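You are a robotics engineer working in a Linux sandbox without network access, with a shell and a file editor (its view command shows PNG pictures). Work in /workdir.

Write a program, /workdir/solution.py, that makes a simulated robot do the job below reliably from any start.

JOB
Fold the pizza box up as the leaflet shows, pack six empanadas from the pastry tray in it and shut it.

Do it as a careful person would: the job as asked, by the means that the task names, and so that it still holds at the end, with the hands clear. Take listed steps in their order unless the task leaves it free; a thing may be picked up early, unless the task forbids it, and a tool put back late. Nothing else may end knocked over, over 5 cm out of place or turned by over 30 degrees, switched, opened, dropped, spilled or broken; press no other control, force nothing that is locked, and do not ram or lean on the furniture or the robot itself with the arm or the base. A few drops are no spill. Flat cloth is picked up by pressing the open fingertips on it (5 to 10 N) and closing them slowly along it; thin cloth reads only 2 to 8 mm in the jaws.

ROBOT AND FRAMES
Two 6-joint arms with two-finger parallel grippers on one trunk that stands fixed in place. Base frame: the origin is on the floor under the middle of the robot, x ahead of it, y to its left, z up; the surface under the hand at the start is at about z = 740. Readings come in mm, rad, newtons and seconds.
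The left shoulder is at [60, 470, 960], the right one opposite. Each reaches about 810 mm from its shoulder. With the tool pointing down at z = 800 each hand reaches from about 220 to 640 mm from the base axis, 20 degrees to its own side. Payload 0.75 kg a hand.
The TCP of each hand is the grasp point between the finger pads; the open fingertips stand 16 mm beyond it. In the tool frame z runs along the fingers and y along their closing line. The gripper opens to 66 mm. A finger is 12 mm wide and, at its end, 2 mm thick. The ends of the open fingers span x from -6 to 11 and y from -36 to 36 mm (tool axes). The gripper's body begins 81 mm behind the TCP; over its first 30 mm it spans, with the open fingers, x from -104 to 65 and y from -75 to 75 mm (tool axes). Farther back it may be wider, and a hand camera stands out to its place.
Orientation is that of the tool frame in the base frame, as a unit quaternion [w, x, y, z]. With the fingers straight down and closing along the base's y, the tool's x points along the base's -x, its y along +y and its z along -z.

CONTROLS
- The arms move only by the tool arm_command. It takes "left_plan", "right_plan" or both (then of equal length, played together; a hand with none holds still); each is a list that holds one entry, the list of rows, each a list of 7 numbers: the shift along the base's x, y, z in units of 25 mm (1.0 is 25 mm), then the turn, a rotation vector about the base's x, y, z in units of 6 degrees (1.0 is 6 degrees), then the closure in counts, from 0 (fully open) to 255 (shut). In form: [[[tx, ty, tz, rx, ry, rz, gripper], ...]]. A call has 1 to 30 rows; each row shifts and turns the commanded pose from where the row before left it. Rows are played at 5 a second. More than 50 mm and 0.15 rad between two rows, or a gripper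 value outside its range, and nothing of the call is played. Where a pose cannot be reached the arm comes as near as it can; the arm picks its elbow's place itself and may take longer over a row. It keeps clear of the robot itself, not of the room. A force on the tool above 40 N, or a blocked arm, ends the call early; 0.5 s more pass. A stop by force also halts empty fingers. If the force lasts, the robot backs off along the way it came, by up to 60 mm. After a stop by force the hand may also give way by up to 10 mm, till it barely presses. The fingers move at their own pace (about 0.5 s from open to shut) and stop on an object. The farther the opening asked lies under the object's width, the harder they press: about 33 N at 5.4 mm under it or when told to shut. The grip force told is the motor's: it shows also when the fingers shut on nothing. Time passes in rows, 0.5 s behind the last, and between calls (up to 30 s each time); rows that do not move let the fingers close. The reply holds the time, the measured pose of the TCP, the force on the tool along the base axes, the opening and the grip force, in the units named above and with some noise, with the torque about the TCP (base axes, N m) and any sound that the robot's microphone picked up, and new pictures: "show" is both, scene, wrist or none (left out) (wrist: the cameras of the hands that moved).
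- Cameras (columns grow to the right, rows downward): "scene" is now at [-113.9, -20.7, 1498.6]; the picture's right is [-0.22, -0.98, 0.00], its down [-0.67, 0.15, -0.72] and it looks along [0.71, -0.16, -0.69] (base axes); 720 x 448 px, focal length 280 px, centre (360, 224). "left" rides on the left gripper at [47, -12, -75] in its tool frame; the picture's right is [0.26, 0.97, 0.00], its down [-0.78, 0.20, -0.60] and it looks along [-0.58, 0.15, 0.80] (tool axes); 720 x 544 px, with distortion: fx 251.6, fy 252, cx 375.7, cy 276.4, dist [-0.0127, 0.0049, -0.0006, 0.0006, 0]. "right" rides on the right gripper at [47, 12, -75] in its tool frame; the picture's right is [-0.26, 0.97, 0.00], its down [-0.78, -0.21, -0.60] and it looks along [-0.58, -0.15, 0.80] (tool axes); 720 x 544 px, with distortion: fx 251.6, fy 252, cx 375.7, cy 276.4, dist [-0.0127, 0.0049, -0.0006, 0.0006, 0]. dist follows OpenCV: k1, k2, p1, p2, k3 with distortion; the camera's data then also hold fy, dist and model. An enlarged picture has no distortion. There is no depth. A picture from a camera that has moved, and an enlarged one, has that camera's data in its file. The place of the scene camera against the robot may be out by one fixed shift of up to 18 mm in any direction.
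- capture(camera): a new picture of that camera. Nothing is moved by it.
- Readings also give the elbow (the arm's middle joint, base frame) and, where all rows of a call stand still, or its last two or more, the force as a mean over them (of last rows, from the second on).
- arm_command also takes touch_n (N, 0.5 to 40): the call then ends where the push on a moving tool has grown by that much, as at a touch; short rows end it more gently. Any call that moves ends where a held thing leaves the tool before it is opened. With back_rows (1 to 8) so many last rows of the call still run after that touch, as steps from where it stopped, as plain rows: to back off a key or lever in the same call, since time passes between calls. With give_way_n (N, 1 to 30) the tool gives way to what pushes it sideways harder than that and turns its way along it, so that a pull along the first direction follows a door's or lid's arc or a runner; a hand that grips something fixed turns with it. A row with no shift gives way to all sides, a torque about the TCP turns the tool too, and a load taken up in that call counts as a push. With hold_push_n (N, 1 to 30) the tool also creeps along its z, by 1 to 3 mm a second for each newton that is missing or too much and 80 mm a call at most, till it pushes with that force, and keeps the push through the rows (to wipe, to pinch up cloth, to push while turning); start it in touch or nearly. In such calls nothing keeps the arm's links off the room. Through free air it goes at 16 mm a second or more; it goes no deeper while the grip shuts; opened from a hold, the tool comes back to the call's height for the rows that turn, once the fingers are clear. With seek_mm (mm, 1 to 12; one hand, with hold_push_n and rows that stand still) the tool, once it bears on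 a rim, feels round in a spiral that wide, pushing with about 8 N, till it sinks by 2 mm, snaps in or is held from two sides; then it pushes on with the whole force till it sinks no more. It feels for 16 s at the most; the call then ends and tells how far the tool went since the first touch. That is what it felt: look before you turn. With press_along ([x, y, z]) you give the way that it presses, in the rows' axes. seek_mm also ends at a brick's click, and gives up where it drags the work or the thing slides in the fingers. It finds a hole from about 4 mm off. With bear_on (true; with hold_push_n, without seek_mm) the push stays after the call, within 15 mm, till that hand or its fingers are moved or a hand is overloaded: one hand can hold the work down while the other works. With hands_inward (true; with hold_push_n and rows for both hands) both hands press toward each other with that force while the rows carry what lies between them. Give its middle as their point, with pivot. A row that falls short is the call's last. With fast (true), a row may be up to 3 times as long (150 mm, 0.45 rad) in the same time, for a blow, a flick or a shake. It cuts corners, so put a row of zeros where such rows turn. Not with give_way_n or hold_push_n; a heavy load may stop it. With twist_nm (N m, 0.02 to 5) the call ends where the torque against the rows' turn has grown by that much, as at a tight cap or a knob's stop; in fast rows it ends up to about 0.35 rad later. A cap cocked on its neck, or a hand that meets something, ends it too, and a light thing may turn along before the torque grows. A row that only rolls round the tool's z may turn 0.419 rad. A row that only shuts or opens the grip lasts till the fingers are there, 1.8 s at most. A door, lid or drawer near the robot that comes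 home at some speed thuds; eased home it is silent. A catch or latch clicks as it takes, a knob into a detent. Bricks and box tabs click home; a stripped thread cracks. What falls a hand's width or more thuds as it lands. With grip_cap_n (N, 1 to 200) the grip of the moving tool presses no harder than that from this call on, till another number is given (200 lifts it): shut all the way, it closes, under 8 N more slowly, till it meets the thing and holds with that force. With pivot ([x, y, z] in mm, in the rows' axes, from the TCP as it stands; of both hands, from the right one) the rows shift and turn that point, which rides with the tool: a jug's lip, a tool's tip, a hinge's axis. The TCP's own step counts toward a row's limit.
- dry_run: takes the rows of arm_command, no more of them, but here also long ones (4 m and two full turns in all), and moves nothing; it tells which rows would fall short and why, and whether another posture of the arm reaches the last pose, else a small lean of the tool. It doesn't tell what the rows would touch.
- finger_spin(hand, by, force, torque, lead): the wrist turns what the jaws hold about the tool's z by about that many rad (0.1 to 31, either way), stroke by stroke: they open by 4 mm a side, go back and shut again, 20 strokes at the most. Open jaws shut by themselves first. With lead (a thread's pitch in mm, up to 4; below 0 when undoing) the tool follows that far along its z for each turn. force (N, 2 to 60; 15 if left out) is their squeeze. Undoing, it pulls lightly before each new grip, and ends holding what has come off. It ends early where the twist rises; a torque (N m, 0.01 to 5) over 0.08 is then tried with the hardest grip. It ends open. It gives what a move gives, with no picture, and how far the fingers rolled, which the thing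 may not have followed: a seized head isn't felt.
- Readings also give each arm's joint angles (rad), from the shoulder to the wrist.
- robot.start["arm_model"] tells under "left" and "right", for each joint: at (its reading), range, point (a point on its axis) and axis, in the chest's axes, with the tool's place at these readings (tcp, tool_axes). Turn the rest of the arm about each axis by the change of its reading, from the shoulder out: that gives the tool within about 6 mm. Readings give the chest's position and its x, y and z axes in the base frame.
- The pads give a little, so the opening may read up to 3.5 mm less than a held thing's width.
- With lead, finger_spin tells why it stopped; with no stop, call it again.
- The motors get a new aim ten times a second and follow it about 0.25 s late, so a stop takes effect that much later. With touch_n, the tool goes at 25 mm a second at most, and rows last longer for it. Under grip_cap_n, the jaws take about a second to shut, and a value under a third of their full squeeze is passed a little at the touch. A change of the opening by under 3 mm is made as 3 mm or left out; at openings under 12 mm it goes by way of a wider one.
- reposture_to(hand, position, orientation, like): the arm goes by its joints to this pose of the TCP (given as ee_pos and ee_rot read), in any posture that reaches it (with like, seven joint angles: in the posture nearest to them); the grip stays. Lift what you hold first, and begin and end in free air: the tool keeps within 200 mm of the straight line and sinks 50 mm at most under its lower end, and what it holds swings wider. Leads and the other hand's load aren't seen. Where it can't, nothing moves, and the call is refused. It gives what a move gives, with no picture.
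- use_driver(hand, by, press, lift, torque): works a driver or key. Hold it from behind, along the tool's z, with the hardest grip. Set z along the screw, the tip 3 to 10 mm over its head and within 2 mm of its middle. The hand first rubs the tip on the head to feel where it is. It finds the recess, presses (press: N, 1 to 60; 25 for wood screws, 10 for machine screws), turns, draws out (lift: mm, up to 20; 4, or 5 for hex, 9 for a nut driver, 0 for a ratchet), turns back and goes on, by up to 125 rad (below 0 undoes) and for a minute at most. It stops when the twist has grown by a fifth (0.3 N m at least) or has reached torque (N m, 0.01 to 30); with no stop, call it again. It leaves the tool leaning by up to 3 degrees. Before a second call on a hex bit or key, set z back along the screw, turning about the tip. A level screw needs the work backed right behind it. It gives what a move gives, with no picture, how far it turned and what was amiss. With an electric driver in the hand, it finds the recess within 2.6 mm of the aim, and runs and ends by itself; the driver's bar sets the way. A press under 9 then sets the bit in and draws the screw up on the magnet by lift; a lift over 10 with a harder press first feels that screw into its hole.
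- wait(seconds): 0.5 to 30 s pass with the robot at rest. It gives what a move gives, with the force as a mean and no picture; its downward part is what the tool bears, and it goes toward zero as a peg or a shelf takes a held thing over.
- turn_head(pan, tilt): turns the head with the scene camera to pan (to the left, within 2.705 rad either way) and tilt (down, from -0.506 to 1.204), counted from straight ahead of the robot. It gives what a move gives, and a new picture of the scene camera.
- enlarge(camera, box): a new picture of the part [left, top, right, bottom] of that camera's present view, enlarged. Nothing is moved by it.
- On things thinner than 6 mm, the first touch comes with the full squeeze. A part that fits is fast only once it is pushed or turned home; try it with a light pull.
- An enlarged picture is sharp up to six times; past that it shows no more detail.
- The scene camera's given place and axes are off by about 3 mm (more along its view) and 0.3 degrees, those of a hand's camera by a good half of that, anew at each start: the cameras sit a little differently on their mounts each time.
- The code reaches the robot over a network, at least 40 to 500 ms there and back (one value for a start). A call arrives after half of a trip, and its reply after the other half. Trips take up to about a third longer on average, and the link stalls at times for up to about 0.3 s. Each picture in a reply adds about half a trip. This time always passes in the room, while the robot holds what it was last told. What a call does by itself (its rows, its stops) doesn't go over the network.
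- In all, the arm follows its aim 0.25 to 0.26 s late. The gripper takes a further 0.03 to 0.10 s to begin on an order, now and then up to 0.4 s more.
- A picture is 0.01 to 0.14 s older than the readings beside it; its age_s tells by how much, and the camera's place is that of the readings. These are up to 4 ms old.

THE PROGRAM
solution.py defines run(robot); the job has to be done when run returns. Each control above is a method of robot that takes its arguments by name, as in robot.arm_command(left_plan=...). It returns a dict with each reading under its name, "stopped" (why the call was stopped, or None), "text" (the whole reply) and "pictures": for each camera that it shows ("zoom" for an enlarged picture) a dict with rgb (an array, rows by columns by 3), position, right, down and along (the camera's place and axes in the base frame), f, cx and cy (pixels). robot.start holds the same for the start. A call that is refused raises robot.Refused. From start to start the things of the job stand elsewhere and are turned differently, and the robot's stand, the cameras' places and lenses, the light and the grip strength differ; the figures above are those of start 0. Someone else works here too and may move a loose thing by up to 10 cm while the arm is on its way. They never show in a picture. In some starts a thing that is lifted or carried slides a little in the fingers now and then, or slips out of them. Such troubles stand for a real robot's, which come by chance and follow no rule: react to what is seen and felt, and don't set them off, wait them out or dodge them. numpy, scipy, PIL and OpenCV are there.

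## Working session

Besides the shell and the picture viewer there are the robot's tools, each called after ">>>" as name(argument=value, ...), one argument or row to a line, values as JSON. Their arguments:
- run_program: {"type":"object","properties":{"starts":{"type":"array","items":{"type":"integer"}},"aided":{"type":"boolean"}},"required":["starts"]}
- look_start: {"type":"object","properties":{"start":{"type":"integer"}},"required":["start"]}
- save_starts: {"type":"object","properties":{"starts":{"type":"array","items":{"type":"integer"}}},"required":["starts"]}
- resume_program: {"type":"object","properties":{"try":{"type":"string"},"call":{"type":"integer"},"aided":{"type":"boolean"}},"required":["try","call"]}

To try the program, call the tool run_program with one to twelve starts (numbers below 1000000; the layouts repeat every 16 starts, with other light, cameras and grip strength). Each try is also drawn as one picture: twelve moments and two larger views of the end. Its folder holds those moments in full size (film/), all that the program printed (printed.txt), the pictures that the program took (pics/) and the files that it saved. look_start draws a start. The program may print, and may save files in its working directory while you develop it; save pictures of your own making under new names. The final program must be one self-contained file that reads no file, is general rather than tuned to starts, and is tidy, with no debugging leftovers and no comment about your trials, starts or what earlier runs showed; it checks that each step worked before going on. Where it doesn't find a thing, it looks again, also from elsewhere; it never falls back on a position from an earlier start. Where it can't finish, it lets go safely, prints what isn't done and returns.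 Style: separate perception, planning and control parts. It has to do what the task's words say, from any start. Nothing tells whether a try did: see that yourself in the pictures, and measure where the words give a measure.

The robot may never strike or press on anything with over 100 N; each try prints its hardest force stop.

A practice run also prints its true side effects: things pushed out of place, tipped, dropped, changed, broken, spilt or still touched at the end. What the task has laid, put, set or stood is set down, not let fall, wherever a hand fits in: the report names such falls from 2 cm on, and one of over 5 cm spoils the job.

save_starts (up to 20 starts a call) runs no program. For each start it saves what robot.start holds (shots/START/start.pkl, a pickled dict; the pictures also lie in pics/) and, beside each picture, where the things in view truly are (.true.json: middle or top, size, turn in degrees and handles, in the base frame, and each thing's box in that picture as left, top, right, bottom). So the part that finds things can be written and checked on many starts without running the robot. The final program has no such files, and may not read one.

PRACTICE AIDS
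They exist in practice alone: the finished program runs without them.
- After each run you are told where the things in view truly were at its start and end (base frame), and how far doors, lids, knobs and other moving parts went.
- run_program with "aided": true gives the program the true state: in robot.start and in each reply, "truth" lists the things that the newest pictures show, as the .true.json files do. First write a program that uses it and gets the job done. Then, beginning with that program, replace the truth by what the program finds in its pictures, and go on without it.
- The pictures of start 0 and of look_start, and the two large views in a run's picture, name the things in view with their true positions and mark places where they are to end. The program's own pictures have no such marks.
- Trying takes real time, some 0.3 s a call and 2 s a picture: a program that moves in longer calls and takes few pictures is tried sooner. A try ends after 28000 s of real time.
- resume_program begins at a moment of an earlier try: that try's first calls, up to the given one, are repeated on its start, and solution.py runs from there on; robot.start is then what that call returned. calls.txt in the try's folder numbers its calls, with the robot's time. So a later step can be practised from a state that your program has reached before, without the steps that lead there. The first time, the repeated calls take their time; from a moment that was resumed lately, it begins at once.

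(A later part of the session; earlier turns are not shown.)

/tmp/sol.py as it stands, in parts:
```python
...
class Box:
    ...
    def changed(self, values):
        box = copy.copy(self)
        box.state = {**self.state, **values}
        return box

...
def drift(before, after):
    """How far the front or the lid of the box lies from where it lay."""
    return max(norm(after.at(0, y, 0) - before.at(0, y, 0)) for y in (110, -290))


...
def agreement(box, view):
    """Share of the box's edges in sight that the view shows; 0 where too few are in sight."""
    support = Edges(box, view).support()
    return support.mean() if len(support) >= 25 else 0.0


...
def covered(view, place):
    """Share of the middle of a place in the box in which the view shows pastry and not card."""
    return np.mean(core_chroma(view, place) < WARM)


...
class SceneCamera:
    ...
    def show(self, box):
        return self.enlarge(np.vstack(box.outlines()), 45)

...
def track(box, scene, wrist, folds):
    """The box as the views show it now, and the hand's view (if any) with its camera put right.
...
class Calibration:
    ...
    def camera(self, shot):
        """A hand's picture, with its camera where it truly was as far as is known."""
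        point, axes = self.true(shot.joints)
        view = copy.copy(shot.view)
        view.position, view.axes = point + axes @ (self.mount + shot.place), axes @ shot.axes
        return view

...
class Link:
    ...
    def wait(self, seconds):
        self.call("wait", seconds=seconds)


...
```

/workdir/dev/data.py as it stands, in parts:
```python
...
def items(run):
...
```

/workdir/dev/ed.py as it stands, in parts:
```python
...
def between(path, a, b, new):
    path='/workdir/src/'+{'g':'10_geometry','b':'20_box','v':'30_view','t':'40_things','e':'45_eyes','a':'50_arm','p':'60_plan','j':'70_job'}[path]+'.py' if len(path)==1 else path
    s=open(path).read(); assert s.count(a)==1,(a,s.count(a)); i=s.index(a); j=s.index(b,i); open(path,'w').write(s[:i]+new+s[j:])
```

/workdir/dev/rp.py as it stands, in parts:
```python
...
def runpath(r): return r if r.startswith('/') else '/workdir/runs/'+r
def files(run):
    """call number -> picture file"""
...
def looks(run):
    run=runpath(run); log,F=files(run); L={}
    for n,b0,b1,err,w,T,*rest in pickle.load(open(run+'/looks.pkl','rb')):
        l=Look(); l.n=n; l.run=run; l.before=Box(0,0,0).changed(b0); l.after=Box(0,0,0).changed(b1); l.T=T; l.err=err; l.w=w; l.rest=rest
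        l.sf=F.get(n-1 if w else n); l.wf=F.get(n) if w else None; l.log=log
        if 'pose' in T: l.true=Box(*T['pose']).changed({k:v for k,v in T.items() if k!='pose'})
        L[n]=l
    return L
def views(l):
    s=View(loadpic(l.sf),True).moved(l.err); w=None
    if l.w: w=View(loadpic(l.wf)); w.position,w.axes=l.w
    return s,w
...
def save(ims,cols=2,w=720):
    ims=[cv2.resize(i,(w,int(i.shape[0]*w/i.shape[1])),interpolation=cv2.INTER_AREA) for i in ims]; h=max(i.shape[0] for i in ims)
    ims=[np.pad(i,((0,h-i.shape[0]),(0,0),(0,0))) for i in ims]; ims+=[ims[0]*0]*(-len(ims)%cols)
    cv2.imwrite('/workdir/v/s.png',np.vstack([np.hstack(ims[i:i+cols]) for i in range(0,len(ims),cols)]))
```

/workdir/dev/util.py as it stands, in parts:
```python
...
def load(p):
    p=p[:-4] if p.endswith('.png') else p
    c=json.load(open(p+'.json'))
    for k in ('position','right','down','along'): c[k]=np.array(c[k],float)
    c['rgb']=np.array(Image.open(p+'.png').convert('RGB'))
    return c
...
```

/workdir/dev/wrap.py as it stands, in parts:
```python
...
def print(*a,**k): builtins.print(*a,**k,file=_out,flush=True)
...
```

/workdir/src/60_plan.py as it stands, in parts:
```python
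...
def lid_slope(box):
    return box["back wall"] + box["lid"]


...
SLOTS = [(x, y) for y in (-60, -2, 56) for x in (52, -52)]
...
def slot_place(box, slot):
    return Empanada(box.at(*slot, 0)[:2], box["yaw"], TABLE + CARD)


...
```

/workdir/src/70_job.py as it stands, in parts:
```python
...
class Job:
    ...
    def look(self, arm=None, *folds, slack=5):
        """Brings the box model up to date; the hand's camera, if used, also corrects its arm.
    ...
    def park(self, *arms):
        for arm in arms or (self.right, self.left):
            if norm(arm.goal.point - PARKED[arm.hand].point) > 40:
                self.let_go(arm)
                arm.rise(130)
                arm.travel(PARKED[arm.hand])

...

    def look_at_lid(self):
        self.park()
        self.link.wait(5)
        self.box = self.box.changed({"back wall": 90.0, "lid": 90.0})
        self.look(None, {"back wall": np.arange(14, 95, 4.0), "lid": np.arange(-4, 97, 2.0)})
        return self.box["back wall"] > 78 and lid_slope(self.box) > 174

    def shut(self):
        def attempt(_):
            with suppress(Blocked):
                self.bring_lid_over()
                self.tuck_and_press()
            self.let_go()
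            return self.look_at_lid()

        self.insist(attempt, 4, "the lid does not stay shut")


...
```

```bash
cd /workdir/dev && cat > q1.py <<'E'
from rp import *
import os
for run in sorted(os.listdir('/workdir/runs')):
    if int(run[:3])<88 or not os.path.exists(f'/workdir/runs/{run}/looks.pkl'): continue
    try: L=looks(run)
    except Exception as e: print(run,'err',e); continue
    for n,l in L.items():
        f=l.rest[0] if l.rest else []
        if f and 'lid' in f[0] and len(f[0]['lid'])==51 and l.sf:
            s,w=views(l); b=l.before
            cov=[covered(s,slot_place(b,sl)) for sl in SLOTS]
            print(run,n,'true %.0f/%.0f/%.0f'%(l.T['back wall'],l.T['lid'],l.T['flap']),'got %.0f/%.0f'%(l.after['back wall'],l.after['lid']),'drift %.0f'%drift(l.before,l.after),'ag %.2f'%agreement(l.after,s),np.round(cov,2), '%.2f'%np.mean(cov), l.sf.split('/')[-1])
E
python3 q1.py
```

```text
093_start17 622 true 88/94/86 got 88/91 drift 4 ag 0.56 [0.1 0.  0.7 0.  0.  0. ] 0.14 1380_zoom.png
094_start34 1109 true 88/94/86 got 87/92 drift 12 ag 0.52 [0.  0.  0.8 0.1 0.  0. ] 0.14 1165_zoom.png
094_start40 1103 true 88/94/86 got 87/92 drift 5 ag 0.52 [0.  0.  0.7 0.  0.  0. ] 0.12 1163_zoom.png
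094_start44 1150 true 88/94/86 got 83/167 drift 5 ag 0.66 [0.  0.  0.7 0.  0.  0. ] 0.12 1207_zoom.png
094_start44 1160 true 88/94/86 got 91/88 drift 101 ag 0.48 [1.  0.9 0.  0.  0.  0. ] 0.32 1217_zoom.png
095_start41 39 true 42/30/55 got 15/38 drift 117 ag 0.36 [0.  0.  0.  0.  0.1 0. ] 0.03 1105_zoom.png
095_start41 40 true 42/30/55 got 19/32 drift 115 ag 0.48 [0.  0.  0.  0.  0.1 0. ] 0.03 1106_zoom.png
095_start41 74 true 57/39/56 got 87/92 drift 62 ag 0.22 [0.  0.  0.  0.4 1.  0.9] 0.38 1140_zoom.png
095_start41 75 true 57/39/56 got 29/27 drift 42 ag 0.36 [0.  0.  0.  0.3 1.  0.9] 0.38 1141_zoom.png
095_start41 76 true 57/39/56 got 14/42 drift 54 ag 0.42 [0.  0.  0.  0.3 1.  0.9] 0.38 1142_zoom.png
096_start41 24 true 19/26/60 got 10/20 drift 2 ag 0.52 [1. 1. 1. 1. 1. 1.] 1.00 1090_zoom.png
096_start41 47 true 17/30/60 got 8/26 drift 4 ag 0.53 [1. 1. 1. 1. 1. 1.] 0.99 1113_zoom.png
096_start41 70 true 16/32/60 got 8/28 drift 2 ag 0.55 [1. 1. 1. 1. 1. 1.] 1.00 1136_zoom.png
096_start41 93 true 16/33/60 got 9/26 drift 2 ag 0.55 [1. 1. 1. 1. 1. 1.] 0.99 1159_zoom.png
097_start41 91 true 2/39/62 got 90/86 drift 155 ag 0.17 [1.  1.  0.  1.  0.  0.7] 0.61 1157_zoom.png
097_start41 92 true 2/39/62 got 90/92 drift 155 ag 0.18 [1.  1.  0.  1.  0.  0.7] 0.61 1158_zoom.png
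097_start41 93 true 2/39/62 got 95/8 drift 274 ag 0.32 [1.  1.  0.  1.  0.  0.6] 0.61 1159_zoom.png
098_start41 78 true 89/93/86 got 89/90 drift 9 ag 0.51 [0.  0.  0.8 0.  0.  0. ] 0.13 1144_zoom.png
099_start41 72 true 89/93/86 got 89/90 drift 9 ag 0.55 [0.  0.  0.8 0.  0.  0. ] 0.13 1138_zoom.png
100_start49 1272 true 39/65/51 got 22/67 drift 3 ag 0.54 [1. 1. 1. 1. 1. 1.] 0.99 1331_zoom.png
100_start49 1298 true 44/67/51 got 93/86 drift 7 ag 0.46 [1. 1. 1. 1. 1. 1.] 0.99 1357_zoom.png
100_start50 1301 true 88/94/86 got 88/92 drift 8 ag 0.50 [0.  0.1 0.9 0.1 0.1 0. ] 0.19 1361_zoom.png
100_start51 1262 true 89/92/88 got 89/90 drift 13 ag 0.52 [0.  0.  0.9 0.  0.  0. ] 0.15 1319_zoom.png
100_start52 1363 true 88/94/86 got 88/91 drift 7 ag 0.43 [0.  0.  0.8 0.  0.  0. ] 0.14 1422_zoom.png
100_start52 1364 true 88/94/86 got 87/92 drift 7 ag 0.47 [0.  0.  0.8 0.  0.  0. ] 0.14 1423_zoom.png
100_start53 1095 true 88/94/86 got 88/92 drift 9 ag 0.51 [0.  0.  0.8 0.  0.  0. ] 0.13 1151_zoom.png
100_start54 1146 true 88/94/86 got 88/91 drift 9 ag 0.50 [0.  0.  0.8 0.  0.  0. ] 0.14 1205_zoom.png
100_start60 1119 true 89/92/88 got 87/92 drift 15 ag 0.58 [0.  0.  0.8 0.  0.  0. ] 0.14 1172_zoom.png
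100_start61 1269 true 88/94/86 got 88/91 drift 15 ag 0.48 [0.  0.1 0.9 0.  0.1 0.1] 0.21 1325_zoom.png
100_start63 1217 true 88/94/86 got 88/91 drift 11 ag 0.54 [0.  0.  0.8 0.1 0.  0. ] 0.16 1272_zoom.png
102_start49 55 true 39/71/51 got 26/70 drift 2 ag 0.45 [1. 1. 1. 1. 1. 1.] 0.99 1369_zoom.png
102_start49 131 true 86/78/63 got 92/72 drift 34 ag 0.37 [0.5 0.  0.1 0.  0.  0.3] 0.16 1445_zoom.png
102_start49 132 true 86/78/63 got 92/73 drift 34 ag 0.43 [0.5 0.  0.  0.  0.  0.3] 0.16 1446_zoom.png
102_start49 133 true 86/78/63 got 89/75 drift 32 ag 0.57 [0.5 0.  0.  0.  0.  0.3] 0.15 1447_zoom.png
102_start49 182 true 85/73/63 got 92/77 drift 24 ag 0.38 [0.6 0.  0.  0.  0.  0.6] 0.22 1496_zoom.png
102_start49 183 true 85/73/63 got 90/79 drift 22 ag 0.40 [0.6 0.  0.  0.  0.  0.7] 0.21 1497_zoom.png
102_start49 184 true 85/73/63 got 84/74 drift 18 ag 0.64 [0.6 0.  0.  0.  0.  0.7] 0.21 1498_zoom.png
102_start49 233 true 85/74/63 got 78/80 drift 22 ag 0.37 [0.2 0.  0.1 0.1 0.  0.6] 0.18 1547_zoom.png
102_start49 234 true 85/74/63 got 80/80 drift 19 ag 0.50 [0.2 0.  0.1 0.1 0.  0.6] 0.17 1548_zoom.png
103_start49 88 true 58/85/63 got 91/88 drift 29 ag 0.39 [1. 1. 1. 1. 1. 1.] 0.99 1403_zoom.png
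103_start49 89 true 58/85/63 got 90/88 drift 29 ag 0.47 [1. 1. 1. 1. 1. 1.] 0.99 1404_zoom.png
104_start49 107 true 39/69/51 got 94/85 drift 4 ag 0.42 [1. 1. 1. 1. 1. 1.] 0.99 1422_zoom.png
```

```bash
cd /workdir/dev && cat > q2.py <<'E'
from rp import *
for run,n in (('100_start49',1272),('100_start49',1298),('103_start49',88),('104_start49',107),('096_start41',24),('102_start49',55),('102_start49',131),('102_start49',182)):
    l=looks(run)[n]; s,w=views(l)
    for w0,l0 in ((40,55),(30,50),(90,75)):
        b,_=track(l.before.changed({'back wall':w0,'lid':l0}),s,None,l.rest[0])
        print(run,n,(w0,l0),'true %.0f/%.0f'%(l.T['back wall'],l.T['lid']),'got %.0f/%.0f'%(b['back wall'],b['lid']),'err %.0f'%drift(l.true,b),'ag %.2f'%agreement(b,s))
E
python3 q2.py
```

```text
100_start49 1272 (40, 55) true 39/65 got 22/67 err 7 ag 0.54
100_start49 1272 (30, 50) true 39/65 got 22/66 err 7 ag 0.53
100_start49 1272 (90, 75) true 39/65 got 22/67 err 7 ag 0.54
100_start49 1298 (40, 55) true 44/67 got 93/86 err 12 ag 0.40
100_start49 1298 (30, 50) true 44/67 got 25/68 err 8 ag 0.50
100_start49 1298 (90, 75) true 44/67 got 94/85 err 9 ag 0.34
103_start49 88 (40, 55) true 58/85 got 43/83 err 6 ag 0.42
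103_start49 88 (30, 50) true 58/85 got 44/82 err 6 ag 0.42
103_start49 88 (90, 75) true 58/85 got 68/54 err 11 ag 0.39
104_start49 107 (40, 55) true 39/69 got 26/69 err 7 ag 0.44
104_start49 107 (30, 50) true 39/69 got 25/70 err 8 ag 0.44
104_start49 107 (90, 75) true 39/69 got 94/84 err 9 ag 0.35
096_start41 24 (40, 55) true 19/26 got 13/15 err 11 ag 0.52
096_start41 24 (30, 50) true 19/26 got 13/15 err 11 ag 0.53
096_start41 24 (90, 75) true 19/26 got 12/16 err 11 ag 0.52
102_start49 55 (40, 55) true 39/71 got 26/70 err 8 ag 0.45
102_start49 55 (30, 50) true 39/71 got 26/70 err 8 ag 0.44
102_start49 55 (90, 75) true 39/71 got 26/70 err 8 ag 0.44
102_start49 131 (40, 55) true 86/78 got 81/83 err 8 ag 0.44
102_start49 131 (30, 50) true 86/78 got 81/83 err 8 ag 0.45
102_start49 131 (90, 75) true 86/78 got 92/73 err 7 ag 0.36
102_start49 182 (40, 55) true 85/73 got 82/76 err 7 ag 0.47
102_start49 182 (30, 50) true 85/73 got 81/77 err 7 ag 0.46
102_start49 182 (90, 75) true 85/73 got 75/83 err 10 ag 0.41
```

```bash
cd /workdir && python3 - <<'E'
import sys; sys.path.insert(0,'dev')
from ed import *
between('j','    def look_at_lid(self):','    def shut(self):','''    def look_at_lid(self):
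        """Tells whether the lid, left alone, hides the empanadas and lies level."""
        self.park()
        self.link.wait(5)
        scene = self.camera.show(self.box)
        hidden = np.mean([covered(scene, slot_place(self.box, slot)) for slot in SLOTS]) < 0.5
        self.box = self.box.changed(dict(zip(("back wall", "lid"), (90, 90) if hidden else (30, 50))))
        self.look(None, {"back wall": np.arange(14, 95, 4.0), "lid": np.arange(-4, 97, 2.0)})
        return hidden and self.box["back wall"] > 78 and lid_slope(self.box) > 174

''')
E
grep -n "def look_at_lid" -A16 src/70_job.py; grep -n "CK6" -A400 runs/100_start59/out.txt | grep -v "look#" | head -190
```

```text
583:    def look_at_lid(self):
584-        """Tells whether the lid, left alone, hides the empanadas and lies level."""
585-        self.park()
586-        self.link.wait(5)
587-        scene = self.camera.show(self.box)
588-        hidden = np.mean([covered(scene, slot_place(self.box, slot)) for slot in SLOTS]) < 0.5
589-        self.box = self.box.changed(dict(zip(("back wall", "lid"), (90, 90) if hidden else (30, 50))))
590-        self.look(None, {"back wall": np.arange(14, 95, 4.0), "lid": np.arange(-4, 97, 2.0)})
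591-        return hidden and self.box["back wall"] > 78 and lid_slope(self.box) > 174
592-
593-    def shut(self):
594-        def attempt(_):
595-            with suppress(Blocked):
596-                self.bring_lid_over()
597-                self.tuck_and_press()
598-            self.let_go()
599-            return self.look_at_lid()
188:CK6 call 718 t 1641 real 2337 bw=4 fbe=80 ffe=90 fs=89 fw=97 f=51 fw=90 iw=96 l=14 nbe=82 nfe=90 ns=90 nw=97 wt=83 [ 411.3 -217.6    0.2]
189-== packing six empanadas
191-  packed 0 strays 0 loose 6 tray [502.5 119.5]
192-  hover err [1.7 7.3] 0 scene err [3.1 5. ]
193-  lower -1.8/-6 xy[1.1 1.2]
194-  grip right 45.2 45.2 lean [ 1.3 20. ]
195-  lower -3.4/-9 xy[0.1 0.1]
196-  carry right [422.1  64. ] True ([(52, -61, 17, 0, 0)], [])
198-  packed 1 strays 0 loose 5 tray [503.3 120.2]
199-  hover err [4.7 5.5] 0 scene err [3.5 5.9]
200-  lower -4.8/-9 xy[ 1.8 -1.3]
201-  grip left 44.5 44.5 lean [  0.4 -12. ]
202-  lower -4.0/-9 xy[ 2.7 -2. ]
203-  carry left [505.5  62.9] True ([(52, -61, 17, 0, 0)], [[503.0, 115.0]])
205-  packed 1 strays 0 loose 5 tray [502.3 119.5]
206-  hover err [1.7 7.2] 0 scene err [3.3 5.1]
207-  lower 2.2/0 xy[2.  1.3]
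208-  grip right 44.0 44.0 lean [ 0.2 20. ]
209-  lower 2.2/0 xy[2.5 0.7]
210-  carry right [418.3  63.1] True ([(52, -61, 17, 0, 0), (-51, -59, 17, 0, 0)], [])
212-  packed 2 strays 0 loose 4 tray [502.2 119.4]
213-  hover err [2.9 4.2] 1 scene err [2.2 4.2]
214-  lower -3.8/-6 xy[-0.5  0.4]
215-  grip left 44.9 44.9 lean [0. 0.]
216-  lower 2.5/0 xy[0.1 0.3]
217-  carry left [424.2 179.2] True ([(52, -61, 17, 0, 0), (-51, -59, 17, 0, 0)], [[507.0, 113.0]])
219-  packed 2 strays 0 loose 4 tray [507.1 118.3]
220-  hover err [2.  6.7] 2 scene err [2.7 3.7]
221-  lower -1.9/-6 xy[1.3 1.1]
222-  grip right 44.7 44.7 lean [ 0.1 20. ]
223-  lower -3.6/-9 xy[0.2 0.8]
224-  carry right [414.7  64.7] True ([(52, -63, 17, 0, 0), (-51, -59, 17, 0, 0), (52, -2, 17, 0, 0)], [])
226-  packed 3 strays 0 loose 3 tray [507.1 118.4]
227-  hover err [2.3 0.5] -3 scene err [3.9 6. ]
228-  BLOCKED the left hand cannot reach [587.  63. 763.] ['attempt:1946', 'g:2090', 'carry:1901']
231-  packed 3 strays 0 loose 3 tray [506.3 118.8]
232-  hover err [ 2.7 -0.4] -5 scene err [3.5 5.9]
233-  lower 13.8/6 xy[ 0.9 -1. ]
234-  carry left [591.5  58.9] False ([(52, -63, 17, 0, 0), (-51, -59, 17, 0, 0), (52, -2, 17, 0, 0)], [[507.0, 113.0]])
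236-  packed 3 strays 0 loose 3 tray [507.1 118.4]
237-  hover err [2.3 1.1] -4 scene err [3.9 6.1]
238-  lower 8.6/4 xy[-0.7  0.3]
239-  grip left 34.4 34.4 lean [ 10.2 -34.5]
240-  carry left [591.9  59.1] False ([(52, -63, 17, 0, 0), (-51, -59, 17, 0, 0), (52, -2, 17, 0, 0)], [[507.0, 113.0]])
242-  packed 3 strays 0 loose 3 tray [507.1 118.4]
243-  hover err [ 2.4 -0.2] -3 scene err [3.1 6. ]
244-  lower 30.9/27 xy[ 2.6 -0.6]
245-  carry left [597.1  59. ] False ([(52, -63, 17, 0, 0), (-51, -59, 17, 0, 0), (52, -2, 17, 0, 0)], [[507.0, 113.0]])
247-  packed 3 strays 0 loose 3 tray [506.6 118.8]
248-  hover err [3.5 5.5] 1 scene err [2.7 5.4]
249-  lower 6.5/3 xy[ 1.7 -0.8]
250-  grip left 44.7 44.7 lean [-0. -0.]
251-  lower 1.2/-3 xy[ 0.8 -2.1]
252-  carry left [510.7 176.4] True ([(52, -63, 17, 0, 0), (-51, -59, 17, 0, 0), (52, -2, 17, 0, 0)], [[507.0, 113.0]])
254-  packed 3 strays 0 loose 3 tray [506.8 118.3]
255-  hover err [1.8 7.3] 1 scene err [2.6 5.7]
256-  lower -1.7/-6 xy[2.  1.6]
257-  grip right 44.5 44.5 lean [-0.1 20. ]
258-  lower -3.2/-6 xy[1.5 1.3]
259-  carry right [420.6  59.7] True ([(52, -63, 17, 0, 0), (-51, -61, 17, 0, 0), (52, -3, 17, 0, 0), (-51, -2, 17, 0, 0)], [])
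261-  packed 4 strays 0 loose 2 tray [507.2 118.5]
262-  hover err [ 2.4 -0.9] -6 scene err [3.2 6. ]
263-  lower 11.9/9 xy[ 3.9 -2. ]
264-  grip left 30.8 30.8 lean [ 14.9 -28.2]
265-  carry left [597.2  59. ] False ([(52, -62, 17, 0, 0), (-51, -61, 17, 0, 0), (52, -2, 17, 0, 0), (-51, -2, 17, 0, 0)], [[507.0, 113.0]])
267-  packed 4 strays 0 loose 2 tray [506.7 118.5]
268-  hover err [3.2 0.9] -5 scene err [3.1 6.8]
269-  lower 25.1/21 xy[ 3.7 -0.3]
270-  carry left [603.1  59.8] False ([(52, -62, 17, 0, 0), (-51, -61, 17, 0, 0), (52, -2, 17, 0, 0), (-51, -2, 17, 0, 0)], [[507.0, 113.0]])
272-  packed 4 strays 0 loose 2 tray [506.6 118.8]
273-  hover err [ 3.3 -0.4] -5 scene err [2.9 7. ]
274-  lower 23.9/15 xy[ 1.9 -0.4]
275-  carry left [602.9  60. ] False ([(52, -62, 17, 0, 0), (-51, -61, 17, 0, 0), (52, -2, 17, 0, 0), (-51, -2, 17, 0, 0)], [[507.0, 113.0]])
277-  packed 4 strays 0 loose 2 tray [507.  118.6]
278-  hover err [ 4.1 -1.4] -6 scene err [3.1 6.8]
279-  lower 11.8/7 xy[-1.8 -1.2]
280-  grip left 33.2 33.2 lean [ 16.2 -31.6]
281-  carry left [603.1  59.8] False ([(52, -62, 17, 0, 0), (-51, -61, 17, 0, 0), (52, -2, 17, 0, 0), (-51, -2, 17, 0, 0)], [[507.0, 113.0]])
283-  packed 4 strays 0 loose 2 tray [507.3 118.6]
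284-  hover err [4.1 2.8] 0 scene err [4.1 5.1]
285-  lower 31.1/27 xy[ 1.3 -1.9]
286-  carry left [595.1 175.1] False ([(52, -62, 17, 0, 0), (-51, -61, 17, 0, 0), (52, -2, 17, 0, 0), (-51, -2, 17, 0, 0)], [[507.0, 113.0]])
288-  packed 4 strays 0 loose 2 tray [507.1 118.5]
289-  hover err [3.8 1.9] -1 scene err [4. 5.]
290-  lower 10.3/6 xy[ 1.5 -1.1]
291-  grip left 36.7 36.7 lean [ -0.6 -28. ]
292-   stop#1237 held bring:1882
293-  carry left [595. 175.] False ([(52, -62, 17, 0, 0), (-51, -61, 17, 0, 0), (52, -2, 17, 0, 0), (-51, -2, 17, 0, 0)], [[507.0, 113.0]])
295-  packed 4 strays 0 loose 2 tray [507.1 118.5]
296-  hover err [3.9 4. ] -1 scene err [3.3 5. ]
297-  lower 9.9/6 xy[ 2.4 -2.3]
298-  grip left 37.0 37.0 lean [ -0.6 -28. ]
299-  carry left [596.3 174. ] False ([(52, -62, 17, 0, 0), (-51, -61, 17, 0, 0), (52, -2, 17, 0, 0), (-51, -2, 17, 0, 0)], [[508.0, 113.0]])
301-  packed 4 strays 0 loose 2 tray [507.3 118.5]
302-  hover err [3.  2.7] -3 scene err [3.2 5.1]
303-  lower 5.9/7 xy[-1.  -0.3]
304-  grip left 0.0 0.0 lean [  2.1 -23.9]
305-  carry left [600.2 173.1] False ([(52, -62, 17, 0, 0), (-51, -61, 17, 0, 0), (52, -2, 17, 0, 0), (-51, -2, 17, 0, 0)], [[508.0, 113.0]])
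307-  packed 4 strays 0 loose 2 tray [507.8 118.4]
308-  hover err [4.1 4.8] 1 scene err [2.8 6. ]
309-  lower 5.7/3 xy[ 1.3 -0.2]
310-  grip left 44.0 44.0 lean [0. 0.]
311-  lower 5.1/3 xy[ 0.1 -0.1]
312-  carry left [515.8 166. ] True ([(52, -62, 17, 0, 0), (-51, -61, 17, 0, 0), (52, -2, 17, 0, 0), (-51, -2, 17, 0, 0)], [[508.0, 113.0]])
314-  packed 4 strays 0 loose 2 tray [507.8 118.5]
315-  hover err [0.6 8.1] 2 scene err [2.8 5.4]
316-  lower 25.6/21 xy[0.8 1.8]
317-  carry right [419.8  62.4] False ([(52, -62, 17, 0, 0), (-51, -61, 17, 0, 0), (52, -2, 17, 0, 0), (-51, -2, 17, 0, 0)], [[508.0, 113.0]])
319-  packed 4 strays 0 loose 2 tray [507.9 118.5]
320-  hover err [2.  8.3] 1 scene err [3.  5.6]
321-  lower -1.7/-6 xy[0.1 1.5]
322-  grip right 44.7 44.7 lean [ 0.6 20. ]
323-  lower -2.9/-6 xy[-0.3  1.3]
324-  carry right [420.   62.6] True ([(51, -64, 17, 0, 0), (-52, -61, 17, 0, 0), (52, -8, 17, 0, 0), (-51, -2, 17, 0, 0), (53, 54, 17, 0, 0)], [])
326-  packed 5 strays 0 loose 1 tray [508.1 118.6]
327-  hover err [ 2.8 -1.5] -5 scene err [3.5 6.7]
328-  lower 8.8/0 xy[ 1.1 -1.1]
329-  grip left 35.8 35.8 lean [ 18.1 -30.4]
330-  carry left [609.5  61.7] False ([(51, -64, 17, 0, 0), (-52, -61, 17, 0, 0), (52, -8, 17, 0, 0), (-51, -2, 17, 0, 0), (53, 54, 17, 0, 0)], [[508.0, 113.0]])
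332-  packed 5 strays 0 loose 1 tray [508.1 118.5]
333-  hover err [ 3.6 -1.6] -6 scene err [ 5.2 10.2]
334-  lower 26.2/21 xy[ 0.9 -1.8]
335-  carry left [613.2  65.2] False ([(51, -64, 17, 0, 0), (-52, -61, 17, 0, 0), (52, -8, 17, 0, 0), (-51, -2, 17, 0, 0), (53, 54, 17, 0, 0)], [[508.0, 113.0]])
337-  packed 5 strays 0 loose 1 tray [508.1 118.5]
338-  hover err [ 3.6 -0.8] -6 scene err [4.2 5.1]
339-  lower 8.7/4 xy[-1.1 -1. ]
340-  grip left 39.3 39.3 lean [ 19.  -29.8]
341-  carry left [612.2  60.1] False ([(51, -64, 17, 0, 0), (-52, -61, 17, 0, 0), (52, -8, 17, 0, 0), (-51, -2, 17, 0, 0), (53, 54, 17, 0, 0)], [[508.0, 113.0]])
343-  packed 5 strays 0 loose 1 tray [507.9 118.5]
344-  hover err [ 2.8 -0.6] -5 scene err [3.2 6. ]
345-  lower 33.3/27 xy[ 3.1 -1.4]
346-  carry left [612.2  61. ] False ([(51, -64, 17, 0, 0), (-52, -61, 17, 0, 0), (52, -8, 17, 0, 0), (-51, -2, 17, 0, 0), (53, 54, 17, 0, 0)], [[508.0, 113.0]])
348-  packed 5 strays 0 loose 1 tray [507.9 118.4]
349-  hover err [2.9 0.5] -3 scene err [ 3.6 10.6]
350-  lower 27.5/21 xy[ 4.2 -0.2]
351-  carry left [612.6  65.6] False ([(51, -64, 17, 0, 0), (-52, -61, 17, 0, 0), (52, -8, 17, 0, 0), (-51, -2, 17, 0, 0), (53, 54, 17, 0, 0)], [[508.0, 113.0]])
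353-  packed 5 strays 0 loose 1 tray [508.  118.5]
354-  hover err [ 3.4 -1.3] -5 scene err [ 4.5 11.2]
355-  lower 27.7/21 xy[ 1.8 -1.6]
356-  carry left [613.5  66.2] False ([(51, -64, 17, 0, 0), (-52, -61, 17, 0, 0), (52, -8, 17, 0, 0), (-51, -2, 17, 0, 0), (53, 54, 17, 0, 0)], [[508.0, 113.0]])
358-  packed 5 strays 0 loose 1 tray [508.  118.5]
359-  hover err [ 3.6 -2.1] -6 scene err [ 5.  10.6]
360-  lower 20.5/15 xy[ 4. -1.]
361-  carry left [614.   65.6] False ([(51, -64, 17, 0, 0), (-52, -61, 17, 0, 0), (52, -8, 17, 0, 0), (-51, -2, 17, 0, 0), (53, 54, 17, 0, 0)], [[508.0, 113.0]])
363-  packed 5 strays 0 loose 1 tray [508.  118.5]
364-  hover err [ 3.3 -0.2] -4 scene err [ 3.9 10.8]
365-  lower 16.4/9 xy[ 3.3 -0.9]
366-  carry left [612.9  65.8] False ([(51, -64, 17, 0, 0), (-52, -61, 17, 0, 0), (52, -8, 17, 0, 0), (-51, -2, 17, 0, 0), (53, 54, 17, 0, 0)], [[508.0, 113.0]])
368-  packed 5 strays 0 loose 1 tray [508.1 118.5]
369-  hover err [ 3.1 -0.1] -4 scene err [ 4.3 10.9]
370-  lower -4.8/-9 xy[-0.9 -1.5]
371-  grip left 47.9 47.9 lean [ 19.9 -29.1]
372-  lower 8.2/6 xy[-0.4 -1.3]
373-  carry left [613.3  65.9] True ([(51, -64, 17, 0, 0), (-52, -61, 17, 0, 0), (52, -8, 17, 0, 0), (-51, -2, 17, 0, 0), (53, 54, 17, 0, 0)], [[508.0, 113.0]])
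375-  packed 5 strays 0 loose 1 tray [508.3 118.6]
376-  hover err [2.5 7. ] 2 scene err [2.3 4.5]
377-  lower -1.2/-6 xy[0.2 0.7]
378-  grip right 43.8 43.8 lean [ 3.  19.8]
379-  lower -2.2/-6 xy[-0.6 -0.4]
380-  carry right [420.3  65.5] True ([(52, -64, 17, 0, 0), (-52, -61, 17, 0, 0), (52, -8, 17, -1, 0), (-52, -9, 17, -3, 0), (53, 54, 17, 0, 0), (-54, 53, 17, -1, 0)], [])
381-FAILED Failure('not all six empanadas are in the box') ['pack:1951', 'insist:2100', 'insist:1567'] bw=4 fbe=78 ffe=90 fs=89 fw=97 f=51 fw=90 iw=96 l=14 nbe=82 nfe=90 ns=90 nw=97 wt=83 [ 412.8 -211.2    0.5]
382-END real 4231 cpu 184
```

```bash
cd /workdir/dev && cat lg.py; cat > q3.py <<'E'
from rp import *
run=runpath('100_start59'); log,F=files(run)
job,T=pickle.load(open(run+'/ck6.pkl','rb'))
seen=False
for i,(n,k,r,P) in enumerate(log):
    if i<718: continue
    tr=r.get('truth',[])
    for t in tr:
        if 'tray' in t['name'] and not seen: print(i,t); seen=True
    if n=='capture' and k.get('camera')=='left':
        print(i+1,F.get(i+1).split('/')[-1],[(np.round(t['centre']).tolist(),round(t['yaw'])) for t in tr if t['name']=='empanada' and t['centre'][0]>560])
E
python3 q3.py
```

```text
from rp import *
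run=runpath(sys.argv[1]); log=pickle.load(open(run+'/log.pkl','rb'))
for j in range(int(sys.argv[2])-1,min(len(log),int(sys.argv[3]))):
    n,k,r,P=log[j]
    if n!='arm_command': continue
    h='left' if 'left_plan' in k else 'right'
    R=Rotation.from_quat(np.roll(r[h+'_ee_rot'],-1)).as_matrix(); rows=np.array(k[h+'_plan'][0])
    print(j+1,h[0],len(rows),np.array(r[h+'_ee_pos']).round().astype(int),'z',np.degrees(np.arcsin(R[:2,2])).round().astype(int),'F',np.array(r[h+'_force']).round().astype(int),'g',r[h+'_finger_gap'],round(66*(1-rows[-1,6]/255)),'f',round(r[h+'_finger_force']),*(['q',np.degrees(np.delete(r[h+'_joint angles'],2)).round().astype(int)] if len(sys.argv)>4 else []),'STOP' if r['stopped'] else '','OOR' if 'out of reach' in r['text'] else '')
724 {'name': 'pastry tray', 'centre': [504.0, 115.0, 746.0], 'size': [235.0, 270.0, 12.0], 'yaw': -91.0, 'tilt': 0, 'foot_top_z': [740.0, 752.0]}
765 823_left.png [([585.0, 56.0, 758.0], -95), ([588.0, 172.0, 758.0], -89)]
839 897_left.png [([585.0, 55.0, 758.0], -95), ([587.0, 171.0, 758.0], -89)]
916 974_left.png [([588.0, 53.0, 758.0], -95), ([591.0, 169.0, 758.0], -90)]
945 1003_left.png [([588.0, 53.0, 758.0], -95), ([591.0, 169.0, 758.0], -90)]
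971 1029_left.png [([588.0, 53.0, 758.0], -95), ([591.0, 169.0, 758.0], -90)]
1002 1060_left.png [([594.0, 53.0, 758.0], -91), ([591.0, 169.0, 758.0], -90)]
1023 1081_left.png [([594.0, 53.0, 758.0], -91), ([591.0, 169.0, 758.0], -90)]
1097 1155_left.png [([591.0, 170.0, 758.0], -90), ([594.0, 53.0, 758.0], -91)]
1126 1184_left.png [([591.0, 169.0, 758.0], -90), ([600.0, 53.0, 758.0], -82)]
1149 1207_left.png [([591.0, 169.0, 758.0], -90), ([600.0, 53.0, 758.0], -82)]
1173 1231_left.png [([591.0, 169.0, 758.0], -90), ([600.0, 53.0, 758.0], -82)]
1202 1260_left.png [([591.0, 170.0, 758.0], -90), ([605.0, 55.0, 758.0], -80)]
1224 1282_left.png [([591.0, 170.0, 758.0], -90), ([605.0, 55.0, 758.0], -80)]
1254 1312_left.png [([593.0, 169.0, 758.0], -90), ([605.0, 55.0, 758.0], -80)]
1283 1341_left.png [([597.0, 168.0, 758.0], -90), ([606.0, 55.0, 758.0], -80)]
1312 1370_left.png [([606.0, 55.0, 758.0], -80)]
1402 1460_left.png [([606.0, 55.0, 758.0], -80)]
1433 1491_left.png [([608.0, 55.0, 758.0], -77)]
1456 1514_left.png [([608.0, 55.0, 758.0], -77)]
1486 1544_left.png [([609.0, 55.0, 758.0], -77)]
1508 1566_left.png [([609.0, 55.0, 758.0], -77)]
1531 1589_left.png [([609.0, 55.0, 758.0], -77)]
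1554 1612_left.png [([609.0, 55.0, 758.0], -77)]
1578 1636_left.png [([609.0, 55.0, 758.0], -77)]
1603 1661_left.png [([609.0, 55.0, 758.0], -77)]
```

```bash
cd /workdir/dev && python3 lg.py 100_start59 914 1020 q; python3 lg.py 100_start59 1200 1240 q
```

```text
914 l 30 [598 128 869] z [ 10 -26] F [-7  4  1] g 65.8 66 f 0 q [ 27  51  50  21  59 -63]  
915 l 9 [583  59 834] z [  9 -30] F [-8  5  1] g 65.8 66 f 0 q [ 32  59  42  25  56 -57]  
917 l 3 [584  55 840] z [  9 -31] F [ 3 -2 -2] g 62.9 63 f 0 q [ 32  59  41  25  57 -65]  
918 l 4 [579  54 800] z [  8 -30] F [0 0 3] g 62.9 63 f 0 q [ 33  63  42  26  54 -67]  
919 l 2 [580  54 799] z [  8 -30] F [-2  0  2] g 62.9 63 f 0 q [ 33  63  42  26  54 -67]  
920 l 2 [582  52 796] z [  9 -31] F [1 0 2] g 62.9 63 f 0 q [ 33  63  42  27  52 -68]  
921 l 2 [580  53 792] z [  8 -31] F [1 0 2] g 62.9 63 f 0 q [ 33  63  43  27  52 -69]  
922 l 2 [580  54 784] z [  8 -31] F [-9  5  2] g 62.9 63 f 0 q [ 33  64  42  27  52 -69]  
923 l 2 [581  53 780] z [  8 -31] F [-7  4  2] g 62.9 63 f 0 q [ 33  65  42  27  52 -69]  
924 l 2 [580  52 775] z [  8 -31] F [-4  3  2] g 62.9 63 f 0 q [ 32  65  42  28  51 -70]  
925 l 2 [580  53 771] z [  8 -31] F [-7  6  1] g 62.9 63 f 0 q [ 32  66  42  27  51 -70]  
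926 l 2 [580  54 769] z [  8 -31] F [-5  3  2] g 62.9 63 f 0 q [ 32  66  42  27  51 -70]  
927 l 2 [580  54 766] z [  8 -31] F [-5  3  3] g 62.9 63 f 0 q [ 32  66  42  28  51 -70]  
928 l 2 [581  54 764] z [  8 -31] F [-5  4  3] g 62.9 63 f 0 q [ 32  66  42  28  50 -70]  
929 l 4 [581  55 766] z [  8 -31] F [ 6 -4 -3] g 65.8 66 f 0 q [ 32  66  42  28  50 -70]  
930 l 4 [570  91 813] z [  8 -31] F [ 9 -5 -2] g 65.8 66 f 0 q [ 30  53  58  30  49 -75]  
931 l 4 [572  93 865] z [  8 -30] F [ 2 -1 -2] g 65.8 66 f 0 q [ 30  49  55  27  55 -70]  
933 l 2 [572  92 865] z [  8 -31] F [ 4 -2 -1] g 65.8 66 f 0 q [ 30  49  55  27  54 -70]  
934 l 30 [504 386 966] z [  8 -12] F [ 6 -1  0] g 65.8 66 f 0 q [  6  14  91  12  67 -93]  
935 l 30 [264 553 984] z [-5  3] F [5 1 0] g 65.8 66 f 0 q [ -19  -22  127   -4   79 -114]  
936 l 1 [263 553 984] z [-5  3] F [3 1 0] g 65.8 66 f 0 q [ -19  -22  127   -4   79 -114]  
937 r 3 [ 374 -216 1009] z [ 1 -3] F [-1 -1 -1] g 65.7 66 f 0 q [40 10 87 -2 84 41]  
939 r 2 [ 374 -216 1009] z [ 0 -3] F [ 0 -1 -1] g 65.7 66 f 0 q [40 10 87 -2 84 40]  
942 l 30 [515 409 976] z [ 9 -8] F [-4  1  0] g 65.8 66 f 0 q [  4  15  88   8  69 -88]  
943 l 30 [598 119 864] z [ 10 -26] F [-7  4  1] g 65.8 66 f 0 q [ 28  52  49  21  59 -61]  
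944 l 8 [585  58 836] z [  9 -30] F [-9  6  2] g 65.8 66 f 0 q [ 32  60  40  24  57 -56]  
946 l 3 [580  54 828] z [ 11 -25] F [-6  5 -1] g 55.9 56 f 0 q [ 35  60  41  16  56 -53]  
947 l 3 [582  52 817] z [ 12 -26] F [0 1 2] g 55.9 56 f 0 q [ 35  60  42  17  53 -55]  
948 l 2 [580  52 797] z [ 11 -25] F [-8  5  0] g 55.9 56 f 0 q [ 35  63  41  18  53 -55]  
949 l 2 [582  52 797] z [ 12 -25] F [-5  2  2] g 55.9 56 f 0 q [ 35  63  41  17  53 -55]  
950 l 2 [583  53 791] z [ 12 -25] F [-3  2  2] g 55.9 56 f 0 q [ 34  63  41  18  52 -56]  
951 l 2 [584  53 788] z [ 12 -26] F [ 2 -1  2] g 55.9 56 f 0 q [ 34  63  41  18  51 -56]  
952 l 2 [582  53 781] z [ 12 -26] F [-7  4  2] g 55.9 56 f 0 q [ 34  64  42  18  51 -57]  
953 l 2 [583  53 777] z [ 12 -25] F [-4  4  3] g 55.9 56 f 0 q [ 34  65  41  18  51 -56]  
954 l 2 [583  51 776] z [ 12 -25] F [-4  3  2] g 55.9 56 f 0 q [ 35  65  41  18  51 -56]  
955 l 3 [581  52 774] z [ 11 -25] F [ 5 -3  0] g 61.7 62 f 0 q [ 35  65  41  18  51 -56]  
956 l 5 [586  53 854] z [ 12 -25] F [ 1  0 -4] g 61.7 62 f 0 q [ 34  59  37  16  60 -52]  
958 l 2 [584  54 864] z [ 12 -25] F [ 6 -4 -2] g 61.7 62 f 0 q [ 34  58  37  15  61 -52]  
959 l 2 [584  54 865] z [ 12 -25] F [10 -6 -1] g 61.7 62 f 0 q [ 34  58  37  15  60 -52]  
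960 l 30 [552 358 968] z [11 -8] F [ 6 -1  1] g 65.8 66 f 0 q [ 11  22  78   6  68 -79]  
961 l 30 [328 543 992] z [-1  3] F [5 0 0] g 65.8 66 f 0 q [ -13  -14  118   -3   76 -107]  
962 l 8 [263 557 982] z [-4  4] F [4 2 0] g 65.8 66 f 0 q [ -19  -23  128   -5   78 -113]  
963 r 3 [ 374 -217 1011] z [ 0 -3] F [-2 -2 -2] g 65.7 66 f 0 q [40 10 87 -2 85 40]  
965 r 2 [ 375 -216 1011] z [ 0 -3] F [3 1 1] g 65.7 66 f 0 q [40 10 87 -2 85 40]  
968 l 30 [514 415 976] z [ 8 -9] F [-5  1 -1] g 65.8 66 f 0 q [  3  15  88   9  69 -89]  
969 l 30 [601 128 869] z [ 10 -26] F [-8  3  0] g 65.8 66 f 0 q [ 27  52  49  21  60 -63]  
970 l 9 [584  61 835] z [  9 -30] F [-7  5  1] g 65.8 66 f 0 q [ 32  59  43  25  56 -57]  
972 l 3 [583  55 842] z [  9 -31] F [-1  0 -2] g 57.8 58 f 0 q [ 32  59  41  25  57 -66]  
973 l 4 [578  57 800] z [  7 -30] F [ 1 -1  2] g 57.8 58 f 0 q [ 32  62  42  26  54 -68]  
974 l 2 [580  55 798] z [  8 -31] F [-7  4  2] g 57.8 58 f 0 q [ 32  63  42  27  54 -69]  
975 l 2 [581  54 794] z [  8 -31] F [-8  5  2] g 57.8 58 f 0 q [ 32  63  42  26  53 -69]  
976 l 2 [580  54 789] z [  8 -31] F [-6  4  2] g 57.8 58 f 0 q [ 32  64  42  27  53 -69]  
977 l 2 [581  53 785] z [  8 -31] F [-7  4  1] g 57.8 58 f 0 q [ 32  65  41  27  53 -69]  
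978 l 2 [583  52 782] z [  9 -31] F [ 2 -2  1] g 57.8 58 f 0 q [ 32  65  42  28  51 -70]  
979 l 2 [579  53 778] z [  8 -31] F [-5  3  1] g 57.8 58 f 0 q [ 32  65  42  28  51 -70]  
980 l 2 [580  53 772] z [  8 -31] F [-8  5  1] g 57.8 58 f 0 q [ 32  65  42  28  52 -70]  
981 l 2 [580  55 770] z [  8 -31] F [-7  4  2] g 57.8 58 f 0 q [ 32  66  42  28  52 -70]  
982 l 10 [583  53 771] z [  8 -31] F [ 0 -1  3] g 37.1 0 f 2 q [ 32  66  41  28  51 -70]  
983 l 2 [584  53 772] z [  8 -31] F [-5  2  4] g 35.3 0 f 2 q [ 32  66  41  27  51 -69]  
984 l 2 [584  53 772] z [  8 -31] F [-4  2  4] g 35.3 0 f 2 q [ 32  66  41  27  51 -69]  
985 l 5 [584  53 772] z [  8 -31] F [-6  3  5] g 34.4 0 f 4 q [ 32  66  41  28  51 -70]  
986 l 3 [583  54 770] z [  8 -31] F [-7  4  3] g 55.4 56 f 0 q [ 32  66  41  27  51 -70]  
987 l 5 [582  58 843] z [  8 -31] F [ 1  0 -2] g 55.4 56 f 0 q [ 32  59  41  25  58 -65]  
989 l 2 [585  58 859] z [  9 -30] F [ 1  0 -3] g 55.4 56 f 0 q [ 32  58  38  23  60 -63]  
990 l 2 [584  56 864] z [  9 -31] F [ 7 -5 -2] g 55.4 56 f 0 q [ 32  58  38  24  61 -63]  
991 l 30 [548 358 968] z [  9 -12] F [ 6 -2 -1] g 65.9 66 f 0 q [  9  22  79  11  69 -87]  
992 l 30 [320 545 992] z [-1  1] F [5 1 0] g 65.9 66 f 0 q [ -15  -14  119   -2   77 -110]  
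993 l 7 [264 559 985] z [-5  3] F [4 1 0] g 65.9 66 f 0 q [ -19  -22  127   -5   78 -114]  
994 r 3 [ 373 -216 1010] z [ 0 -3] F [3 3 2] g 65.7 66 f 0 q [40 10 87 -2 85 40]  
996 r 2 [ 374 -216 1010] z [ 1 -3] F [4 3 2] g 65.7 66 f 0 q [40 10 87 -2 84 41]  
999 l 30 [516 411 975] z [10 -8] F [-4  1 -1] g 65.9 66 f 0 q [  4  14  89   8  67 -86]  
1000 l 30 [603 118 864] z [ 13 -25] F [-7  3  0] g 65.9 66 f 0 q [ 28  52  50  19  56 -56]  
1001 l 8 [587  58 837] z [ 12 -29] F [-6  3  0] g 65.9 66 f 0 q [ 33  58  45  22  52 -51]  
1003 l 3 [588  52 835] z [ 11 -30] F [-9  5  0] g 53.1 53 f 0 q [ 33  60  40  23  55 -60]  
1004 l 3 [586  52 806] z [ 11 -30] F [ 0 -1  1] g 53.1 53 f 0 q [ 33  62  43  24  51 -63]  
1005 l 2 [585  53 796] z [ 10 -30] F [-8  5  2] g 53.1 53 f 0 q [ 33  63  42  24  51 -63]  
1006 l 2 [586  53 794] z [ 10 -30] F [-7  5  1] g 53.1 53 f 0 q [ 33  63  42  24  51 -63]  
1007 l 2 [589  52 792] z [ 11 -30] F [2 0 1] g 53.1 53 f 0 q [ 33  63  42  24  50 -64]  
1008 l 3 [588  52 792] z [ 11 -30] F [ 1 -1  1] g 58.9 59 f 0 q [ 33  63  42  24  50 -64]  
1009 l 4 [592  52 848] z [ 12 -30] F [ 4 -3 -2] g 58.9 59 f 0 q [ 33  59  39  22  56 -60]  
1011 l 2 [588  54 867] z [ 12 -30] F [ 8 -6 -2] g 58.9 59 f 0 q [ 33  57  41  22  57 -59]  
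1012 l 2 [587  54 872] z [ 11 -30] F [-4  2 -2] g 58.9 59 f 0 q [ 33  57  40  21  58 -58]  
1013 l 30 [550 362 954] z [ 10 -10] F [ 6 -1 -1] g 65.9 66 f 0 q [  9  22  81   9  66 -84]  
1014 l 30 [320 545 979] z [-2  3] F [ 4  0 -1] g 65.9 66 f 0 q [ -14  -14  121   -3   74 -108]  
1015 l 7 [264 560 970] z [-5  4] F [4 0 0] g 65.9 66 f 0 q [ -19  -21  129   -5   75 -114]  
1016 r 3 [ 373 -216 1010] z [ 1 -3] F [ 3  2 -2] g 65.7 66 f 0 q [40 10 87 -2 85 41]  
1018 r 2 [ 374 -217 1011] z [ 0 -2] F [5 2 0] g 65.7 66 f 0 q [40 10 87 -2 85 40]  
1200 l 30 [594 193 848] z [ -1 -18] F [-7  2  0] g 65.9 66 f 0 q [ 22  55  43  17  76 -77]  
1201 l 4 [591 174 837] z [ -1 -19] F [-9  4  1] g 65.9 66 f 0 q [ 23  58  41  18  76 -76]  
1203 l 3 [591 173 834] z [ -2 -19] F [2 0 2] g 65.9 66 f 0 q [ 23  60  38  19  78 -77]  
1204 l 3 [590 172 808] z [ -2 -19] F [ 0 -1  2] g 65.9 66 f 0 q [ 23  61  40  19  74 -79]  
1205 l 2 [590 173 796] z [ -3 -19] F [-9  4  2] g 65.9 66 f 0 q [ 23  62  39  19  74 -79]  
1206 l 2 [591 173 794] z [ -2 -19] F [-6  3  0] g 65.9 66 f 0 q [ 23  63  39  19  73 -79]  
1207 l 2 [592 170 792] z [ -2 -20] F [1 0 2] g 65.9 66 f 0 q [ 23  63  39  20  72 -80]  
1208 l 3 [592 170 792] z [ -2 -20] F [ 2 -1  0] g 65.9 66 f 0 q [ 23  63  40  20  72 -80]  
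1209 l 5 [598 172 854] z [ -1 -20] F [12 -4  0] g 65.9 66 f 0 q [ 23  59  34  19  80 -76]  
1211 l 2 [592 173 865] z [ -2 -19] F [10 -5 -1] g 65.9 66 f 0 q [ 23  58  35  19  81 -76]  
1212 l 2 [591 174 866] z [ -2 -19] F [ 0  0 -2] g 65.9 66 f 0 q [ 23  58  35  18  82 -75]  
1213 l 30 [520 421 974] z [ 1 -8] F [ 7 -1  1] g 65.9 66 f 0 q [  3  21  78   8  80 -94]  
1214 l 30 [291 554 984] z [-4  2] F [4 1 1] g 65.9 66 f 0 q [ -17  -17  123   -3   78 -112]  
1215 l 4 [265 558 978] z [-5  3] F [4 1 0] g 65.9 66 f 0 q [ -19  -21  127   -5   77 -114]  
1216 r 3 [ 374 -220 1011] z [ 0 -3] F [ 1  1 -2] g 65.5 66 f 0 q [40 10 87 -2 85 40]  
1218 r 2 [ 373 -218 1011] z [ 0 -3] F [0 0 0] g 65.5 66 f 0 q [40 10 87 -2 85 40]  
1221 l 30 [503 436 977] z [ 2 -7] F [-5  0  0] g 65.9 66 f 0 q [  1  17  84   7  78 -96]  
1222 l 30 [594 191 849] z [ -1 -18] F [-8  4  1] g 65.9 66 f 0 q [ 22  56  42  18  76 -77]  
1223 l 4 [593 173 836] z [ -1 -19] F [-8  4  0] g 65.9 66 f 0 q [ 23  58  40  19  76 -76]  
1225 l 3 [588 174 830] z [ -4 -23] F [-1  0  1] g 56.0 56 f 0 q [ 22  58  42  23  76 -81]  
1226 l 3 [592 171 814] z [ -3 -24] F [0 0 2] g 56.0 56 f 0 q [ 22  60  41  24  73 -83]  
1227 l 2 [589 172 796] z [ -3 -23] F [-7  2  0] g 56.0 56 f 0 q [ 22  62  42  24  72 -83]  
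1228 l 2 [590 172 794] z [ -3 -23] F [ 2 -1  2] g 56.0 56 f 0 q [ 22  62  42  24  72 -83]  
1229 l 2 [591 172 790] z [ -3 -23] F [ 2 -1  2] g 56.0 56 f 0 q [ 22  62  43  24  70 -84]  
1230 l 2 [590 172 784] z [ -3 -24] F [0 0 2] g 56.0 56 f 0 q [ 22  63  43  25  70 -85]  
1231 l 2 [589 172 776] z [ -4 -23] F [-8  3  2] g 56.0 56 f 0 q [ 22  64  42  24  70 -84]  
1232 l 2 [591 172 771] z [ -3 -23] F [-8  4  2] g 56.0 56 f 0 q [ 22  64  42  24  69 -84]  
1233 l 2 [591 170 771] z [ -3 -24] F [-4  2  2] g 56.0 56 f 0 q [ 22  64  42  25  69 -85]  
1234 l 10 [591 169 772] z [ -3 -24] F [-5  2  3] g 38.2 0 f 3 q [ 22  64  42  25  69 -85]  
1235 l 2 [591 169 772] z [ -3 -24] F [-5  2  2] g 38.2 0 f 3 q [ 22  64  42  25  69 -85]  
1236 l 5 [591 169 772] z [ -3 -24] F [-5  2  3] g 36.7 0 f 5 q [ 22  64  42  25  69 -85]  
1237 l 12 [573 158 816] z [ -3 -24] F [-6  3 -1] g 22.1 0 f 0 q [ 24  56  50  25  68 -84] STOP 
1238 l 9 [418  64 818] z [ -2 -25] F [ 5 -4 -2] g 0.0 0 f 18 q [ 41  38  84  28  46 -76]  
1239 l 3 [413  63 815] z [ -2 -25] F [ 4 -3  0] g 55.7 56 f 0 q [ 42  38  85  28  45 -76]  
1240 l 3 [414  65 839] z [ -2 -24] F [ 0  0 -3] g 55.7 56 f 0 q [ 42  36  83  25  49 -73]  
```

```bash
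cd /workdir/dev && python3 - <<'E'
from rp import *
ims=[cv2.imread(f'/workdir/runs/100_start59/pics/{n}_left.png') for n in (974,1260,1491,1661)]
save(ims,2,640)
E
```

```text
(no output)
```

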